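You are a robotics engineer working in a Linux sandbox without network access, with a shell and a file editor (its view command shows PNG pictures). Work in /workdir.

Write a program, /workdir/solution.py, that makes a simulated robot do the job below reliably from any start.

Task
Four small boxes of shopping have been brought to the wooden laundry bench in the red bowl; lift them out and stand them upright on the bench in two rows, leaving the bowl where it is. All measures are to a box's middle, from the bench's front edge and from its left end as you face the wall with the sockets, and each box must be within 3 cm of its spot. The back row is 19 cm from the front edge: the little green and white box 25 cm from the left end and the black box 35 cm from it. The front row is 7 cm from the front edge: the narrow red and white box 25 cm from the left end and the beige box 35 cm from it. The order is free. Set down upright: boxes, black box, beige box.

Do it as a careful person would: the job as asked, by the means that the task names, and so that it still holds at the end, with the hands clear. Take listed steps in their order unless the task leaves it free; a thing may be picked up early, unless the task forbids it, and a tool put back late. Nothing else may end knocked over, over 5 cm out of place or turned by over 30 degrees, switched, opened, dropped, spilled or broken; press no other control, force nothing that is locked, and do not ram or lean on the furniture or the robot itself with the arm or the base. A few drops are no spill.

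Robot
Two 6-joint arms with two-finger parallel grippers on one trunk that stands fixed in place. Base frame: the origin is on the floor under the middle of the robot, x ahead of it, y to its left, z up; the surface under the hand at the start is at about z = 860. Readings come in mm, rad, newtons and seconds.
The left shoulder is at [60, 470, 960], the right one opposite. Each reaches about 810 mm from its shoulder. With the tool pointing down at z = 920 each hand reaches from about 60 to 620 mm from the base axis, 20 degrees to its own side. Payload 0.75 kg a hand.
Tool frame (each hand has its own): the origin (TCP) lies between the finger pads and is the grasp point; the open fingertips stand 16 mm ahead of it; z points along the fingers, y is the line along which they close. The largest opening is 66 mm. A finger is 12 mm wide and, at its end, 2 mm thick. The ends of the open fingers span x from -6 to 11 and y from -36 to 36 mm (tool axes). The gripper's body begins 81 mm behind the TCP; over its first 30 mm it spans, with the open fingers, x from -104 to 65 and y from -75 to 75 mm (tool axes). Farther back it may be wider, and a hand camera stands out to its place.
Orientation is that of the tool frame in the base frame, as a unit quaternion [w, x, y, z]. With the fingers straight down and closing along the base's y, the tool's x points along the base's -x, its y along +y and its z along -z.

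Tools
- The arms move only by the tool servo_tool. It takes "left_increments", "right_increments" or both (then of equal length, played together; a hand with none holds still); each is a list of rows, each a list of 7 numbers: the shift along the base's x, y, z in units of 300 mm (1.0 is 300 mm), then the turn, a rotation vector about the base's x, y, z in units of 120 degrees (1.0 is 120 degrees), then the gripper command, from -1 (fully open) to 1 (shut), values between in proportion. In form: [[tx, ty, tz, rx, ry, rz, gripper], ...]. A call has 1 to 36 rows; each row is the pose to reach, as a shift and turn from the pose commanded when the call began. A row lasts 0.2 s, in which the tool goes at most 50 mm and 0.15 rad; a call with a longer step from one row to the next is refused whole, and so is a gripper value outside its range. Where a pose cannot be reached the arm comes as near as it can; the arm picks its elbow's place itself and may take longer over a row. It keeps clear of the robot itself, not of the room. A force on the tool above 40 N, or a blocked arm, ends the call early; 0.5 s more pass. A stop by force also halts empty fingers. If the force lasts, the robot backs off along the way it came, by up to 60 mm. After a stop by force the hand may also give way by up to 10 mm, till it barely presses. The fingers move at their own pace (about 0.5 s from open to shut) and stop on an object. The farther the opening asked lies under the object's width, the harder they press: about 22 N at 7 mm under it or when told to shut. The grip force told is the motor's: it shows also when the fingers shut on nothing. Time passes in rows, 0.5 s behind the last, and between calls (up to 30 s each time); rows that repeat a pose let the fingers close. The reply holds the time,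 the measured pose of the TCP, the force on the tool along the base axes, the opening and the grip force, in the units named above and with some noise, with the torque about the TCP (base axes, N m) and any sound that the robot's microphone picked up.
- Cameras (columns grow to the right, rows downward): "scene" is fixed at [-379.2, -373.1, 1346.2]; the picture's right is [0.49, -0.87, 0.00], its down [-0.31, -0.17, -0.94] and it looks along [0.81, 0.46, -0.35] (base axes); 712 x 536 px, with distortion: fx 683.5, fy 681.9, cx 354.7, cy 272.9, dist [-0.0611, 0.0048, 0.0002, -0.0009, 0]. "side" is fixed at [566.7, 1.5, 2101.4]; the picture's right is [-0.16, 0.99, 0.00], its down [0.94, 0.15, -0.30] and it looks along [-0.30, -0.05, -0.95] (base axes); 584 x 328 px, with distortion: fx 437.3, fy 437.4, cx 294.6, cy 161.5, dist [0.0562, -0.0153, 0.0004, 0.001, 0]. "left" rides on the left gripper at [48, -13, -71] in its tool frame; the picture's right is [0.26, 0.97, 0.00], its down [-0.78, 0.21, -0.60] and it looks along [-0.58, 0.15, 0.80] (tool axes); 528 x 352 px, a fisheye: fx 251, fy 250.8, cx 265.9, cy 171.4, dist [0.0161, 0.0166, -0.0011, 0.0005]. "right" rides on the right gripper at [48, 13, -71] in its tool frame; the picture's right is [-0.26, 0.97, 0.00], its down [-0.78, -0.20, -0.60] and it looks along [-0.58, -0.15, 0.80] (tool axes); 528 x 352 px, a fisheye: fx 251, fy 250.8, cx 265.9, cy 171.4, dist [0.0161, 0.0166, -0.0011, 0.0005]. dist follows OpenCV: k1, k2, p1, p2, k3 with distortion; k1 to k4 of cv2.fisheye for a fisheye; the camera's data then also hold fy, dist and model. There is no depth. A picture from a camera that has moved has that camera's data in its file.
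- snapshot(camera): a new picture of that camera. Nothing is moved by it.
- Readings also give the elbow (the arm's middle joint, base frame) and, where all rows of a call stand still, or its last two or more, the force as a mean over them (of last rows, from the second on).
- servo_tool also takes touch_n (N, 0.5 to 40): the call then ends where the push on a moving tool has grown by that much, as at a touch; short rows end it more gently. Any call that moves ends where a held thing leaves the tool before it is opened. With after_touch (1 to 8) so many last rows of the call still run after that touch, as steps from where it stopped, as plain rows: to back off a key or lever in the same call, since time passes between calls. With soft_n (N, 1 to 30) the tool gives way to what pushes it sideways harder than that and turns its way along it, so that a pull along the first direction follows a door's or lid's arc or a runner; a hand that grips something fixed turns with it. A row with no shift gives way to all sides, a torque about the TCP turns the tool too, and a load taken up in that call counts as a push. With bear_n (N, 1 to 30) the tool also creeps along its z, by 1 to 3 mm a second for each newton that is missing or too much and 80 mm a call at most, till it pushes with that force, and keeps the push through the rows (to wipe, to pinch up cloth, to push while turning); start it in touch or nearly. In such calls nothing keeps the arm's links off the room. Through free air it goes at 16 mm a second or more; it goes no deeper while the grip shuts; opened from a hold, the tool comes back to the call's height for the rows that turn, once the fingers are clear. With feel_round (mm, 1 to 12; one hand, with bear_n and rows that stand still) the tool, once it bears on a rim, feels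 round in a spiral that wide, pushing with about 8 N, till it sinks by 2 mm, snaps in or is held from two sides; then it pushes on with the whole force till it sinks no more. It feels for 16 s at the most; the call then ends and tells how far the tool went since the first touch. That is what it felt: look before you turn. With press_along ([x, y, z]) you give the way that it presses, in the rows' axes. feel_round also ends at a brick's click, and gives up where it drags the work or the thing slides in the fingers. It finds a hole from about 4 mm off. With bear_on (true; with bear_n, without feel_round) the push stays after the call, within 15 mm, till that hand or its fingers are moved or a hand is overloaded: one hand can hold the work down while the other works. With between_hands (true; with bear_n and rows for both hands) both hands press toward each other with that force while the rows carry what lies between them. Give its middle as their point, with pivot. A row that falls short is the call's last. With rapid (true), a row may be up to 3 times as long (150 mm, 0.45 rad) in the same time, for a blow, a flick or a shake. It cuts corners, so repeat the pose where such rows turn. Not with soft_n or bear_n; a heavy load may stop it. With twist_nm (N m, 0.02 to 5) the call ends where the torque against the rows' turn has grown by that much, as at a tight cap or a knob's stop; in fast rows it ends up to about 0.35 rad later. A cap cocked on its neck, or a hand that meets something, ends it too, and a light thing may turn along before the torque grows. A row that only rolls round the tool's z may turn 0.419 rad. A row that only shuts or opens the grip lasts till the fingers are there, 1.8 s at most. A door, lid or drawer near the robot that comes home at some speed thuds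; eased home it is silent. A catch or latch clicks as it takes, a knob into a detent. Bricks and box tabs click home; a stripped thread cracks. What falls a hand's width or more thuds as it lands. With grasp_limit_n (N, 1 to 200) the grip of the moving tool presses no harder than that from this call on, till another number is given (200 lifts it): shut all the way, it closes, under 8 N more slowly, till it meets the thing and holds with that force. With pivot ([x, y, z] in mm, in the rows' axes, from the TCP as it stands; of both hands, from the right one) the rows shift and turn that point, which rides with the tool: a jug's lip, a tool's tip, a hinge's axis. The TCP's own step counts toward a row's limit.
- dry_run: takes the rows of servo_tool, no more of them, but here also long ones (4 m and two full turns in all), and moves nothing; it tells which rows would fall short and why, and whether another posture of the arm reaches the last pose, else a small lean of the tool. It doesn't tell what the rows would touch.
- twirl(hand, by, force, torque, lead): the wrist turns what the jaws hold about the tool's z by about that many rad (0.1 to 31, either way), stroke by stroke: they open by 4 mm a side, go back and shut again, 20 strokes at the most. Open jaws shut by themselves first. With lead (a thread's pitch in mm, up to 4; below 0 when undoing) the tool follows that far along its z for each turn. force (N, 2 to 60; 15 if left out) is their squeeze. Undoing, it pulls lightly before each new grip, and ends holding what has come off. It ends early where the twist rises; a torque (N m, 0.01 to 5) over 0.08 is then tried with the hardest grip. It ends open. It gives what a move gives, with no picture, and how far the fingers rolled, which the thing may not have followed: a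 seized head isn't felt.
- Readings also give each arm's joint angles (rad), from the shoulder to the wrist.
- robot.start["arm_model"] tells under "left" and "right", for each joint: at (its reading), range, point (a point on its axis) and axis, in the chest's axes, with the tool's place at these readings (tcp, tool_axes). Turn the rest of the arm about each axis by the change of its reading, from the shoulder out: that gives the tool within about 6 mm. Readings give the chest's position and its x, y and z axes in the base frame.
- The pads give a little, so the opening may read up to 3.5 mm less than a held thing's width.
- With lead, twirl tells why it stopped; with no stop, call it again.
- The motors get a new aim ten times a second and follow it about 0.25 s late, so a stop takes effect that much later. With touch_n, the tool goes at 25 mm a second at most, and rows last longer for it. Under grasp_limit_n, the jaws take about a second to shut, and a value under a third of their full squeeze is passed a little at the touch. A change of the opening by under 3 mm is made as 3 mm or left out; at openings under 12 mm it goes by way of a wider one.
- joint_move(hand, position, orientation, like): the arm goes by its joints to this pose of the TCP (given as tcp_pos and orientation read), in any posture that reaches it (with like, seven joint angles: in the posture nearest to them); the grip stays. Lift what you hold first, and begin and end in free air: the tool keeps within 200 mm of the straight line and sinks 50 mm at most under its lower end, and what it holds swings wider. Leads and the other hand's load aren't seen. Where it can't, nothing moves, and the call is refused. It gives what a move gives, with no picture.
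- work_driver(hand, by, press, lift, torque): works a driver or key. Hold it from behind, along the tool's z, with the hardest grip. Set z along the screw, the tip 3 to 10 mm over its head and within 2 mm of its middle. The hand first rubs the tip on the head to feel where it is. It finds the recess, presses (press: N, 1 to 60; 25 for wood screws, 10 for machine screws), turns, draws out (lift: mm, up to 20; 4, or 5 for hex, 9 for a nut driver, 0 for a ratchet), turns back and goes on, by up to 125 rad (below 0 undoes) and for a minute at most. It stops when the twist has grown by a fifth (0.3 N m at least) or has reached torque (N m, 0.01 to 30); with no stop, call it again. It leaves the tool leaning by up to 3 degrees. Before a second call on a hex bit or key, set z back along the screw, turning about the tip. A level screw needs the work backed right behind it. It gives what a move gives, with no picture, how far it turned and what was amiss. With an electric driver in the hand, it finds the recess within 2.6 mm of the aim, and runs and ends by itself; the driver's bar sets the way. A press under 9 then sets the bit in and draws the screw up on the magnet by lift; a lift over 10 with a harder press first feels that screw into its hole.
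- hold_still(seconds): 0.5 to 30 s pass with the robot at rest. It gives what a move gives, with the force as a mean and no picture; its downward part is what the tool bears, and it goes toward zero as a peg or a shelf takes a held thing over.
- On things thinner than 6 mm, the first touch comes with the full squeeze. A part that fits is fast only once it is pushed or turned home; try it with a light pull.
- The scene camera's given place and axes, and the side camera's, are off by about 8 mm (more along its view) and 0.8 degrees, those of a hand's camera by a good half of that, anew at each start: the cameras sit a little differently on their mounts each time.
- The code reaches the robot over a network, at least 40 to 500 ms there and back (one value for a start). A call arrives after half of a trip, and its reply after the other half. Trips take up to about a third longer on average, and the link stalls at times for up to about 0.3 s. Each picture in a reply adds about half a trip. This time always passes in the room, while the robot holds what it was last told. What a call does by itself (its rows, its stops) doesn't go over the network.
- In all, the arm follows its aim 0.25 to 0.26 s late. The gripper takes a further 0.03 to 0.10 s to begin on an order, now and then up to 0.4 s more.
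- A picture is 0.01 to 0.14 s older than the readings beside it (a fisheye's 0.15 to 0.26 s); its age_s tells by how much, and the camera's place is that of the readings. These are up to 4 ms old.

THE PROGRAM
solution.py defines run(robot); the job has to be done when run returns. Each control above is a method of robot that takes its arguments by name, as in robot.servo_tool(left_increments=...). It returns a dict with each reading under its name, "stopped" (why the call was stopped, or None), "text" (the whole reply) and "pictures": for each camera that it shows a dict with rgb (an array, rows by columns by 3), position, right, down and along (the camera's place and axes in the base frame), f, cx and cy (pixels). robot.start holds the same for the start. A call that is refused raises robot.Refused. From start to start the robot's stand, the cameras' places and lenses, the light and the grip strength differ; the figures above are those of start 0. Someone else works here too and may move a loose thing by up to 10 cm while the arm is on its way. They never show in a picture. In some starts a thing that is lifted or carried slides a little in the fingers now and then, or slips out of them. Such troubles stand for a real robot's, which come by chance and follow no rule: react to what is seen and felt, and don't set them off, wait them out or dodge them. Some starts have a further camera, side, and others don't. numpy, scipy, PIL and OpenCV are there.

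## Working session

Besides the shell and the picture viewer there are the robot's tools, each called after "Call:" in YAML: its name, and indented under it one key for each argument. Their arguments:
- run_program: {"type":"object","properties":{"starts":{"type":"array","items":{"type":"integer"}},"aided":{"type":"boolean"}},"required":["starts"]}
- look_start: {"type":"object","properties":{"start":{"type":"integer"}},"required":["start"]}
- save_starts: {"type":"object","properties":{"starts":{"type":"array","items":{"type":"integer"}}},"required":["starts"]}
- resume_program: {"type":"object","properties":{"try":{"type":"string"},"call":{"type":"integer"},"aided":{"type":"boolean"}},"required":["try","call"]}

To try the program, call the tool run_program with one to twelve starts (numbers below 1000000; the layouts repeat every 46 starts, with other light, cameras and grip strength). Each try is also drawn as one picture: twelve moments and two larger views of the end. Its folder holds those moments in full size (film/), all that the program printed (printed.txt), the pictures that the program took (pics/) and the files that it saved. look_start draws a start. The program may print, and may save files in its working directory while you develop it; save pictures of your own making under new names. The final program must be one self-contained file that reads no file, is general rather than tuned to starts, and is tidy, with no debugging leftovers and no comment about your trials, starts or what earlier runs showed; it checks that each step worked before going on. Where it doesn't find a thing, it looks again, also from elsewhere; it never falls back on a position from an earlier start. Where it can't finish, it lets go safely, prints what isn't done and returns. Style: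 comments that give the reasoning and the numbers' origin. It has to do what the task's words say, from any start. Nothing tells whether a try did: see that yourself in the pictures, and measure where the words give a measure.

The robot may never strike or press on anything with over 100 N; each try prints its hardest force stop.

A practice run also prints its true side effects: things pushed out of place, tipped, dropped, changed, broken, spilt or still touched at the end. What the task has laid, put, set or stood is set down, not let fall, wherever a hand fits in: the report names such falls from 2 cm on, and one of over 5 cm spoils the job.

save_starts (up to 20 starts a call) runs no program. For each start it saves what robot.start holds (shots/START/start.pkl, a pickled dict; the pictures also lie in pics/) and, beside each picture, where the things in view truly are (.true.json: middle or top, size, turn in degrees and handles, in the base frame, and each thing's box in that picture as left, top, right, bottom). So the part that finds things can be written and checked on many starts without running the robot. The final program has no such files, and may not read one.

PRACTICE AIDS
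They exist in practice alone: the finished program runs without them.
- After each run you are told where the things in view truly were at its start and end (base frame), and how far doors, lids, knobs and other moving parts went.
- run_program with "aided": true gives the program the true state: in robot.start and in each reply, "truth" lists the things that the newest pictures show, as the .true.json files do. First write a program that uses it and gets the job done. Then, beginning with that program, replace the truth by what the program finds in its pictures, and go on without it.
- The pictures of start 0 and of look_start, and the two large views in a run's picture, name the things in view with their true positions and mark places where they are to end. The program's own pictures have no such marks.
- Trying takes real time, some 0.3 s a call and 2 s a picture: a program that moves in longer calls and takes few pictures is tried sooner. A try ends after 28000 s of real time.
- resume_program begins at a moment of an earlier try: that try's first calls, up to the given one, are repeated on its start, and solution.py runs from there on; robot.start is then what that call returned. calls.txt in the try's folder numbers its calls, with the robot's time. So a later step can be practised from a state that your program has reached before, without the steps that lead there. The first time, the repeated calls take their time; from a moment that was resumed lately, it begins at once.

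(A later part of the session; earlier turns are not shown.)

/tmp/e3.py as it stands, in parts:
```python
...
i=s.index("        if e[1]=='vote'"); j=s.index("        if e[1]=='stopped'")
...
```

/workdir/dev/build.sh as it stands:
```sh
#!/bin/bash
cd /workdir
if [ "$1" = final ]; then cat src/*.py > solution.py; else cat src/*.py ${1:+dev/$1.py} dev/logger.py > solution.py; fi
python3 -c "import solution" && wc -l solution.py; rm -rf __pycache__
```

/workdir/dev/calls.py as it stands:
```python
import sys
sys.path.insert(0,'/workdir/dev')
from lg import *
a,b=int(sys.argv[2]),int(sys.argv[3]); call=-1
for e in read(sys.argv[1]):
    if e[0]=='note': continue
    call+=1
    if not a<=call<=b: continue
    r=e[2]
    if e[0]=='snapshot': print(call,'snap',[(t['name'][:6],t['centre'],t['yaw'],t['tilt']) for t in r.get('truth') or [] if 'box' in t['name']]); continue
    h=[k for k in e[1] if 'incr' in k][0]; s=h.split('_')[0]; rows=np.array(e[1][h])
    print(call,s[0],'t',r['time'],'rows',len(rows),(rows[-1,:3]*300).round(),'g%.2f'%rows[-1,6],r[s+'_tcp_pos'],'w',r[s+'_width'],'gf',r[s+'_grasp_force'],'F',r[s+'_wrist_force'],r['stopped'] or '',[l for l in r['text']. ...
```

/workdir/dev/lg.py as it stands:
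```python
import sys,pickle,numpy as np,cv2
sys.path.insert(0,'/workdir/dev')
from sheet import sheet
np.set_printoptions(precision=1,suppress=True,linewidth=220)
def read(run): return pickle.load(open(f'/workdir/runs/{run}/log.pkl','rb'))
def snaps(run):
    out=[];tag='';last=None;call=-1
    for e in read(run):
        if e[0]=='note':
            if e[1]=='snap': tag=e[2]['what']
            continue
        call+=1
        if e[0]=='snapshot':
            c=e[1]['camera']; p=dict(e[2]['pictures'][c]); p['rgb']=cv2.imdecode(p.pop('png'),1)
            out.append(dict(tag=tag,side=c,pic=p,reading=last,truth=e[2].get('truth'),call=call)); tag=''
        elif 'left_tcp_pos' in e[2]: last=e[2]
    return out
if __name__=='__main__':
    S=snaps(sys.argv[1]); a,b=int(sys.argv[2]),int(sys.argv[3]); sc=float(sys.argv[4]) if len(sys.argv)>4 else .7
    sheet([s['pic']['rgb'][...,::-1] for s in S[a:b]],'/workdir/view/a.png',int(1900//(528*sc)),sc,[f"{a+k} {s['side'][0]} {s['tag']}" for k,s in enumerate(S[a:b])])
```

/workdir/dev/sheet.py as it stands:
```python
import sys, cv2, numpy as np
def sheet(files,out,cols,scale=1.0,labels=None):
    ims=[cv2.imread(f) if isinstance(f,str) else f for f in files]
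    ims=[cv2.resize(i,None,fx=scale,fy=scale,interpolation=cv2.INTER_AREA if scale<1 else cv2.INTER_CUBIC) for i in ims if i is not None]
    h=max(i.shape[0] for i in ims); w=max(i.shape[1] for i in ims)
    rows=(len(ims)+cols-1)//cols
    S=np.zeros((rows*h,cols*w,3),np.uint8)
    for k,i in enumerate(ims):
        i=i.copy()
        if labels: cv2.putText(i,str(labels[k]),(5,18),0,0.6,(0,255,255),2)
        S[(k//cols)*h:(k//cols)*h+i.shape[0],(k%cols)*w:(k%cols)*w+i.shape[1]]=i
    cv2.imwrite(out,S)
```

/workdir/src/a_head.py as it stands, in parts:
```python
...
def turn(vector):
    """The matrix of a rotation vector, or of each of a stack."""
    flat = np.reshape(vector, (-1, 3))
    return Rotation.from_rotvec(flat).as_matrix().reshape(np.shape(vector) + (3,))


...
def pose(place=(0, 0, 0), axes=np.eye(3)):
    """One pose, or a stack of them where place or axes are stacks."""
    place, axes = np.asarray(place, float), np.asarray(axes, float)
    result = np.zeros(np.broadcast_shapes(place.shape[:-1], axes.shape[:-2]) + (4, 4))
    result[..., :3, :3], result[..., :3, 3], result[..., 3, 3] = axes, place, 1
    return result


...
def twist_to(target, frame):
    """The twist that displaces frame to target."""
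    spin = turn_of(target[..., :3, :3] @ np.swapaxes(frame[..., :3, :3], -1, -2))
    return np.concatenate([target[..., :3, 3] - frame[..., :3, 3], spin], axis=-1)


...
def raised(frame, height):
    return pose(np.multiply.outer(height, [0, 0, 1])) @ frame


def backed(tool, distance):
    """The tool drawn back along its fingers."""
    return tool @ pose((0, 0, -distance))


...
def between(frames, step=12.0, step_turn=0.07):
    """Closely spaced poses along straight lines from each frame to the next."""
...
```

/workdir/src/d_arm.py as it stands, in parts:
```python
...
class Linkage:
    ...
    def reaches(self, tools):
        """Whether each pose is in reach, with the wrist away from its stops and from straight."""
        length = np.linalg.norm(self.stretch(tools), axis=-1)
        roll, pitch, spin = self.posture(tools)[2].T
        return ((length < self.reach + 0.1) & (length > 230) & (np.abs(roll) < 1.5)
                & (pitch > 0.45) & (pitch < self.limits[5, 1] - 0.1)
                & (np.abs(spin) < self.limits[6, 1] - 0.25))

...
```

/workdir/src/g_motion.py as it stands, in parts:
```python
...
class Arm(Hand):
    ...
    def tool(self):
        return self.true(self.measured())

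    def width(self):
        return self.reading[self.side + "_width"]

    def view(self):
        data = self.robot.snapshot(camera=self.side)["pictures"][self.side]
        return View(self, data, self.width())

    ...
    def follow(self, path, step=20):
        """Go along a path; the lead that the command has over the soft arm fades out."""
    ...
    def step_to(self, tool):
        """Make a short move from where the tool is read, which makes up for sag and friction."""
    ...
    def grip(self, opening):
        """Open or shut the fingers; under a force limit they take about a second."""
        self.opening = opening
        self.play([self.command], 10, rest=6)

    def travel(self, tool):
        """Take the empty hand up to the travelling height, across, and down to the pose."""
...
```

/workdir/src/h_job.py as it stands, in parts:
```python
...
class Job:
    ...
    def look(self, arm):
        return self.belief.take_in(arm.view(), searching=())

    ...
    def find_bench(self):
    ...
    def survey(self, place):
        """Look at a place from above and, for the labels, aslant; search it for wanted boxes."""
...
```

Call:
run_program:
  starts: [49,51]
  aided: true

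```text
start 49: the program ran to its end; ended at 191 s after 73 calls; force stops 0; side effects: plasters box tipped; picture: runs/013_start49/film.png
truly, at the start (base frame, mm): laces box middle [315.0, -160.0, 924.0], turned -90.0 degrees; laundry bench top [441.0, -570.0, 860.0], turned -90.0 degrees; floss box middle [405.0, -160.0, 899.0], turned -90.0 degrees; black dye box middle [405.0, -250.0, 914.0], turned -90.0 degrees; plasters box middle [315.0, -250.0, 914.0], turned -90.0 degrees; washing up bowl middle [360.0, -250.0, 935.0], turned 0.0 degrees; comb middle [520.0, -30.0, 862.0], turned -90.0 degrees; folded glasses middle [570.0, 190.0, 881.0], turned -90.0 degrees; rechargeable battery middle [580.0, -480.0, 885.0], turned -90.0 degrees; toothbrush middle [620.0, -242.0, 869.0], turned -180.0 degrees; wristwatch middle [620.0, 20.0, 865.0], turned -90.0 degrees; laundry bench left top drawer middle [399.0, 25.0, 659.0], slid to 0.0 (shut 0.0, open 390.0); ultraviolet steriliser start button middle [707.0, -240.0, 900.0], slid to -0.0 (shut 0.0, open 3.0); ultrasonic cleaner start button middle [712.0, 100.0, 915.0], slid to -0.0 (shut 0.0, open 3.0)
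truly, at the end (base frame, mm): laces box middle [315.0, -160.0, 924.0], turned -90.0 degrees; laundry bench top [441.0, -570.0, 860.0], turned -90.0 degrees; floss box middle [405.0, -160.0, 899.0], turned -90.0 degrees; black dye box middle [405.0, -250.0, 914.0], turned -90.0 degrees; plasters box middle [347.0, 165.0, 875.0], turned 1.0 degrees; washing up bowl middle [360.0, -250.0, 935.0], turned 0.0 degrees; comb middle [520.0, -30.0, 862.0], turned -90.0 degrees; folded glasses middle [570.0, 190.0, 881.0], turned -90.0 degrees; rechargeable battery middle [565.0, -440.0, 885.0], turned -90.0 degrees; wristwatch middle [620.0, 20.0, 865.0], turned -90.0 degrees; rechargeable battery middle [580.0, -480.0, 885.0], turned -90.0 degrees; handkerchief middle [554.0, -615.0, 861.0], its own corners [[469.0, -526.0, 862.0], [465.0, -689.0, 862.0], [629.0, -699.0, 861.0], [634.0, -534.0, 862.0]], 100% lying open; ultrasonic cleaner start button middle [712.0, 100.0, 915.0], slid to -0.0 (shut 0.0, open 3.0); laundry bench left top drawer middle [399.0, 25.0, 659.0], slid to 0.0 (shut 0.0, open 390.0); sponge middle [642.0, 271.0, 876.0]; toothbrush middle [620.0, -242.0, 869.0], turned -180.0 degrees
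truly, parts that move: laundry bench left top drawer slides from 0 (shut) to 390 (open) mm: 0 at the start, 0 to 0 on the way, 0 at the end; ultraviolet steriliser start button slides from 0 (shut) to 3 (open) mm: -0 at the start, -0 to -0 on the way, -0 at the end; ultrasonic cleaner start button slides from 0 (shut) to 3 (open) mm: -0 at the start, -0 to -0 on the way, -0 at the end; bathroom door handle turns from 0 (shut) to 40 (open) degrees: -0 at the start, -0 to -0 on the way, -0 at the end; electric toothbrush head turns from 0 (shut) to 360 (open) degrees: -0 at the start, -0 to -0 on the way, -0 at the end; bathroom door turns from 0 (shut) to 100 (open) degrees: 92 at the start, 92 to 92 on the way, 92 at the end; door latch bolt slides from 0 (shut) to 9 (open) mm: -0 at the start, -0 to -0 on the way, -0 at the end; ultrasonic cleaner lid turns from 0 (shut) to 100 (open) degrees: -0 at the start, -0 to -0 on the way, -0 at the end

start 51: the program ran to its end; ended at 182 s after 73 calls; force stops 0; side effects: plasters box tipped; picture: runs/013_start51/film.png
truly, at the start (base frame, mm): laces box middle [315.0, -110.0, 924.0], turned -90.0 degrees; laundry bench top [441.0, -520.0, 860.0], turned -90.0 degrees; floss box middle [405.0, -110.0, 899.0], turned -90.0 degrees; black dye box middle [405.0, -200.0, 914.0], turned -90.0 degrees; plasters box middle [315.0, -200.0, 914.0], turned -90.0 degrees; washing up bowl middle [360.0, -200.0, 935.0], turned 0.0 degrees; mouth guard middle [530.0, -170.0, 865.0], turned -90.0 degrees; comb middle [520.0, 20.0, 862.0], turned -90.0 degrees; folded glasses middle [570.0, 240.0, 881.0], turned -90.0 degrees; wristwatch middle [620.0, 70.0, 865.0], turned -90.0 degrees; laundry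 bench left top drawer middle [399.0, 75.0, 659.0], slid to 0.0 (shut 0.0, open 390.0); rechargeable battery middle [580.0, -430.0, 885.0], turned -90.0 degrees
truly, at the end (base frame, mm): laces box middle [315.0, -110.0, 924.0], turned -90.0 degrees; laundry bench top [441.0, -520.0, 860.0], turned -90.0 degrees; floss box middle [405.0, -110.0, 899.0], turned -90.0 degrees; black dye box middle [405.0, -200.0, 914.0], turned -90.0 degrees; plasters box middle [341.0, 211.0, 875.0], turned 0.0 degrees; washing up bowl middle [360.0, -200.0, 935.0], turned 0.0 degrees; comb middle [520.0, 20.0, 862.0], turned -90.0 degrees; folded glasses middle [570.0, 240.0, 881.0], turned -90.0 degrees; rechargeable battery middle [565.0, -390.0, 885.0], turned -90.0 degrees; rechargeable battery middle [580.0, -430.0, 885.0], turned -90.0 degrees; wristwatch middle [620.0, 70.0, 865.0], turned -90.0 degrees; rechargeable battery middle [580.0, -350.0, 885.0], turned -90.0 degrees; handkerchief middle [554.0, -565.0, 861.0], its own corners [[469.0, -476.0, 862.0], [465.0, -639.0, 862.0], [629.0, -649.0, 861.0], [634.0, -484.0, 862.0]], 100% lying open; mouth guard middle [530.0, -170.0, 865.0], turned -90.0 degrees; ultrasonic cleaner start button middle [712.0, 150.0, 915.0], slid to -0.0 (shut 0.0, open 3.0); electric toothbrush head middle [676.0, -625.0, 1065.0], turned to -0.0 degrees (shut 0.0, open 360.0)
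truly, parts that move: laundry bench left top drawer slides from 0 (shut) to 390 (open) mm: 0 at the start, 0 to 0 on the way, 0 at the end; bathroom door handle turns from 0 (shut) to 40 (open) degrees: -0 at the start, -0 to -0 on the way, -0 at the end; door latch bolt slides from 0 (shut) to 9 (open) mm: -0 at the start, -0 to -0 on the way, -0 at the end; bathroom door turns from 0 (shut) to 100 (open) degrees: 92 at the start, 92 to 92 on the way, 92 at the end; ultraviolet steriliser start button slides from 0 (shut) to 3 (open) mm: -0 at the start, -0 to -0 on the way, -0 at the end; ultrasonic cleaner start button slides from 0 (shut) to 3 (open) mm: -0 at the start, -0 to -0 on the way, -0 at the end; electric toothbrush head turns from 0 (shut) to 360 (open) degrees: -0 at the start, -0 to -0 on the way, -0 at the end
```

```bash
cd /workdir && cat > dev/exp2.py <<'E'


# ---- development: pinch a flat box across an edge
NAMES={'black':'black dye box','red':'laces box','green':'floss box','beige':'plasters box'}
def setup(robot,name):
    st=robot.start; print([k for k in st])
    st.setdefault('pictures',{})
    for s in ('left','right'): r=robot.snapshot(camera=s); st['pictures'][s]=r['pictures'][s]
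    tr={t['name']:t for t in robot.snapshot(camera='scene')['truth']}
    job=Job(robot); w=job.world; job.find_bench()
    w.bowl.frame=pose((360,tr['washing up bowl']['centre'][1],860))
    B={b.name:b for b in w.boxes}; box=B[name]; w.boxes=[box]
    job.survey(np.array(tr[NAMES[name]]['centre'])); print(box.frame.round(2))
    return job,box
def tell(robot,arm,tag,name):
    r=robot.snapshot(camera='scene'); t={t['name']:t for t in r['truth']}.get(NAMES[name],{})
    print(tag,t.get('centre'),'yaw',t.get('yaw'),'tilt',t.get('tilt'),t.get('foot_top_z'),'w',arm.width(),'gf',arm.reading[arm.side+'_grasp_force'],'tool',arm.tool()[:3,3].round())
def run(robot):
    name='beige'; job,box=setup(robot,name); arm=job.left
    def geometry():
        F=box.frame; u=F[:3,1]*np.sign(F[0,1]); h=box.size[0]; up=np.array([0,0,1.])
        edge=F[:3,3]-u*35+up*h/2
        a=h-10; th=np.radians(45)
        P1=edge-up*a; P2=edge+u*a*np.tan(np.pi/2-th)**-1
        y=(P2-P1)/np.linalg.norm(P2-P1); z=u*y[2]-up*(y@u)
        best=None
        for s in (1,-1):
            T=pose((P1+P2)/2-16*z,np.c_[np.cross(s*y,z),s*y,z])@pose((-3,0,0))
            if arm.linkage.reaches(T[None])[0] and best is None: best=T
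        return best,np.linalg.norm(P2-P1),F[:3,3]+u*35-up*h/2,np.cross(up,u)
    T,wd,pivot,axis=geometry(); arm.opening=wd+12
    arm.travel(raised(backed(T,75),40)); arm.follow(between([arm.tool(),backed(T,60)])[1:])
    for dist in (45,30,30,15,15,0,0):
        print(dist,[t.name for t in job.look(arm)]); T,wd,pivot,axis=geometry(); arm.step_to(backed(T,dist))
    job.look(arm); print('miss',twist_to(arm.tool(),T).round(2)); tell(robot,arm,'before',name)
    arm.grip(0); tell(robot,arm,'shut',name); arm.view()
    T0=arm.tool()
    for deg in (5,10,20,30,40,50,60,70,80):
        R=pose(pivot)@pose(axes=turn(axis*np.radians(deg)))@pose(-pivot)
        arm.step_to(R@T0); tell(robot,arm,deg,name)
        if arm.width()<5: break
    arm.view()
E
dev/build.sh exp2
```

```text
1682 solution.py
```

Call:
resume_program:
  try: "013_start49"
  call: 73
  aided: true

```text
start 49: the program ran to its end; ended at 272 s after 41 calls; force stops 0; side effects: plasters box tipped; plasters box is still touched; picture: runs/014_start49/film.png
truly, at the start (base frame, mm): laces box middle [315.0, -160.0, 924.0], turned -90.0 degrees; laundry bench top [441.0, -570.0, 860.0], turned -90.0 degrees; floss box middle [405.0, -160.0, 899.0], turned -90.0 degrees; black dye box middle [405.0, -250.0, 914.0], turned -90.0 degrees; plasters box middle [315.0, -250.0, 914.0], turned -90.0 degrees; washing up bowl middle [360.0, -250.0, 935.0], turned 0.0 degrees; comb middle [520.0, -30.0, 862.0], turned -90.0 degrees; folded glasses middle [570.0, 190.0, 881.0], turned -90.0 degrees; rechargeable battery middle [580.0, -480.0, 885.0], turned -90.0 degrees; toothbrush middle [620.0, -242.0, 869.0], turned -180.0 degrees; wristwatch middle [620.0, 20.0, 865.0],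 turned -90.0 degrees; laundry bench left top drawer middle [399.0, 25.0, 659.0], slid to 0.0 (shut 0.0, open 390.0); ultraviolet steriliser start button middle [707.0, -240.0, 900.0], slid to -0.0 (shut 0.0, open 3.0); ultrasonic cleaner start button middle [712.0, 100.0, 915.0], slid to -0.0 (shut 0.0, open 3.0)
truly, at the end (base frame, mm): laces box middle [315.0, -160.0, 924.0], turned -90.0 degrees; laundry bench top [441.0, -570.0, 860.0], turned -90.0 degrees; floss box middle [405.0, -160.0, 899.0], turned -90.0 degrees; black dye box middle [405.0, -250.0, 914.0], turned -90.0 degrees; plasters box middle [359.0, 166.0, 875.0], turned 1.0 degrees; folded glasses middle [570.0, 190.0, 881.0], turned -90.0 degrees; washing up bowl middle [360.0, -250.0, 935.0], turned 0.0 degrees; comb middle [520.0, -30.0, 862.0], turned -90.0 degrees; laundry bench left top drawer middle [399.0, 25.0, 659.0], slid to 0.0 (shut 0.0, open 390.0); wristwatch middle [620.0, 20.0, 865.0], turned -90.0 degrees; rechargeable battery middle [565.0, -440.0, 885.0], turned -90.0 degrees; sponge middle [642.0, 271.0, 876.0]; rechargeable battery middle [580.0, -480.0, 885.0], turned -90.0 degrees; mouth guard middle [530.0, -220.0, 865.0], turned -90.0 degrees; handkerchief middle [554.0, -615.0, 861.0], its own corners [[469.0, -526.0, 862.0], [465.0, -689.0, 862.0], [629.0, -699.0, 861.0], [634.0, -534.0, 862.0]], 100% lying open; ultrasonic cleaner start button middle [712.0, 100.0, 915.0], slid to -0.0 (shut 0.0, open 3.0)
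truly, parts that move: laundry bench left top drawer slides from 0 (shut) to 390 (open) mm: 0 at the start, 0 to 0 on the way, 0 at the end; ultraviolet steriliser start button slides from 0 (shut) to 3 (open) mm: -0 at the start, -0 to -0 on the way, -0 at the end; ultrasonic cleaner start button slides from 0 (shut) to 3 (open) mm: -0 at the start, -0 to -0 on the way, -0 at the end; bathroom door handle turns from 0 (shut) to 40 (open) degrees: -0 at the start, -0 to -0 on the way, -0 at the end; bathroom door turns from 0 (shut) to 100 (open) degrees: 92 at the start, 92 to 92 on the way, 92 at the end; ultrasonic cleaner lid turns from 0 (shut) to 100 (open) degrees: -0 at the start, -0 to -0 on the way, -0 at the end; electric toothbrush head turns from 0 (shut) to 360 (open) degrees: -0 at the start, -0 to -0 on the way, -0 at the end
['stopped', 'text', 'time', 'left_tcp_pos', 'left_orientation', 'left_wrist_force', 'left_wrist_torque', 'left_width', 'left_grasp_force', 'left_joint angles', 'left_elbow', 'right_tcp_pos', 'right_orientation', 'right_wrist_force', 'right_wrist_torque', 'right_width', 'right_grasp_force', 'right_joint angles', 'right_elbow', 'chest position', 'chest axes', 'taken', 'truth', 'pictures', 'arm_model']
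[[ 0.0000e+00 -1.0000e+00 -4.0000e-02  3.4119e+02]
 [-0.0000e+00 -4.0000e-02  1.0000e+00  1.6433e+02]
 [-1.0000e+00  0.0000e+00 -0.0000e+00  8.7500e+02]
 [ 0.0000e+00  0.0000e+00  0.0000e+00  1.0000e+00]]
45 ['beige']
30 ['beige']
30 ['beige']
15 ['beige']
15 ['beige']
0 ['beige']
0 ['beige']
miss [ 0.64  0.72 -2.29  0.    0.   -0.  ]
before [347.0, 165.0, 875.0] yaw 1.0 tilt 90 [860.0, 890.0] w 39.4 gf 0.1 tool [305. 159. 889.]
shut [350.0, 164.0, 875.0] yaw 1.0 tilt 90 [860.0, 890.0] w 26.9 gf 9.4 tool [306. 159. 891.]
5 [351.0, 164.0, 875.0] yaw 1.0 tilt 90 [860.0, 890.0] w 23.6 gf 9.1 tool [307. 159. 894.]
Traceback (most recent call last):
  File "solution.py", line 1680, in run
    try: _run(_Rec(robot))
         ~~~~^^^^^^^^^^^^^
  File "solution.py", line 1632, in run
    arm.step_to(R@T0); tell(robot,arm,deg,name)
    ~~~~~~~~~~~^^^^^^
  File "solution.py", line 1657, in g
    r=f(*a,**k)
  File "solution.py", line 1278, in step_to
    self.play([self.linkage.leant_in(displaced(self.read(tool), lead), spare=5)], 10)
    ~~~~~~~~~^^^^^^^^^^^^^^^^^^^^^^^^^^^^^^^^^^^^^^^^^^^^^^^^^^^^^^^^^^^^^^^^^^^^^^^^
  File "solution.py", line 1251, in play
    raise Stopped(f"a box slipped out of the {self.side} hand")
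<run_path>.Stopped: a box slipped out of the left hand
```

```bash
cd /workdir && cat > dev/last.py <<'E'
"""The last N pictures of a camera: last.py RUN camera N scale [x0 y0 x1 y1]"""
import sys
sys.path.insert(0,'/workdir/dev')
from lg import *
ims=[cv2.imdecode(e[2]['pictures'][sys.argv[2]]['png'],1)[...,::-1] for e in read(sys.argv[1]) if e[0]=='snapshot' and sys.argv[2] in e[2]['pictures']][-int(sys.argv[3]):]
if len(sys.argv)>5: a,b,c,d=map(int,sys.argv[5:9]); ims=[i[b:d,a:c] for i in ims]
s=float(sys.argv[4]); sheet([(255*(i/255.)**.7).astype(np.uint8) for i in ims],'/workdir/view/a.png',max(1,int(1500//(ims[0].shape[1]*s))),s,list(range(len(ims))))
E
python3 dev/last.py 014_start49 left 3 0.9; python3 dev/calls.py 014_start49 34 41 | cut -c1-220
```

```text
34 snap [('laces ', [315.0, -160.0, 924.0], -90.0, 0), ('floss ', [405.0, -160.0, 899.0], -90.0, 0), ('black ', [405.0, -250.0, 914.0], -90.0, 0), ('plaste', [347.0, 165.0, 875.0], 1.0, 90)]
35 snap [('laces ', [315.0, -160.0, 924.0], -90.0, 0), ('floss ', [405.0, -160.0, 899.0], -90.0, 0), ('black ', [405.0, -250.0, 914.0], -90.0, 0), ('plaste', [347.0, 165.0, 875.0], 1.0, 90)]
36 l t 265.9 rows 7 [0. 0. 0.] g1.00 [301.4, 150.4, 889.8] w 26.9 gf 9.4 F [-1.6, 3.3, 2.7]  ["left joints allow a turn about the tool's z of: [3.491, -2.443]"]
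37 snap [('laces ', [315.0, -160.0, 924.0], -90.0, 0), ('floss ', [405.0, -160.0, 899.0], -90.0, 0), ('black ', [405.0, -250.0, 914.0], -90.0, 0), ('plaste', [350.0, 164.0, 875.0], 1.0, 90)]
38 snap [('laces ', [315.0, -160.0, 924.0], -90.0, 0), ('floss ', [405.0, -160.0, 899.0], -90.0, 0), ('black ', [405.0, -250.0, 914.0], -90.0, 0), ('plaste', [350.0, 164.0, 875.0], 1.0, 90)]
39 l t 268.5 rows 3 [ 4. -0.  7.] g1.00 [303.6, 149.9, 893.9] w 23.6 gf 9.1 F [-2.1, 0.9, 0.5]  ["left joints allow a turn about the tool's z of: [3.316, -2.618]"]
40 snap [('laces ', [315.0, -160.0, 924.0], -90.0, 0), ('floss ', [405.0, -160.0, 899.0], -90.0, 0), ('black ', [405.0, -250.0, 914.0], -90.0, 0), ('plaste', [351.0, 164.0, 875.0], 1.0, 90)]
41 l t 271.4 rows 4 [ 6. -0. 10.] g1.00 [309.0, 151.2, 901.1] w 10.0 gf 8.3 F [-1.4, -0.5, -1.9] stopped in row 4 (left hand): the held thing left the tool; the commanded pose is now the measured one ["left joints allow 
```

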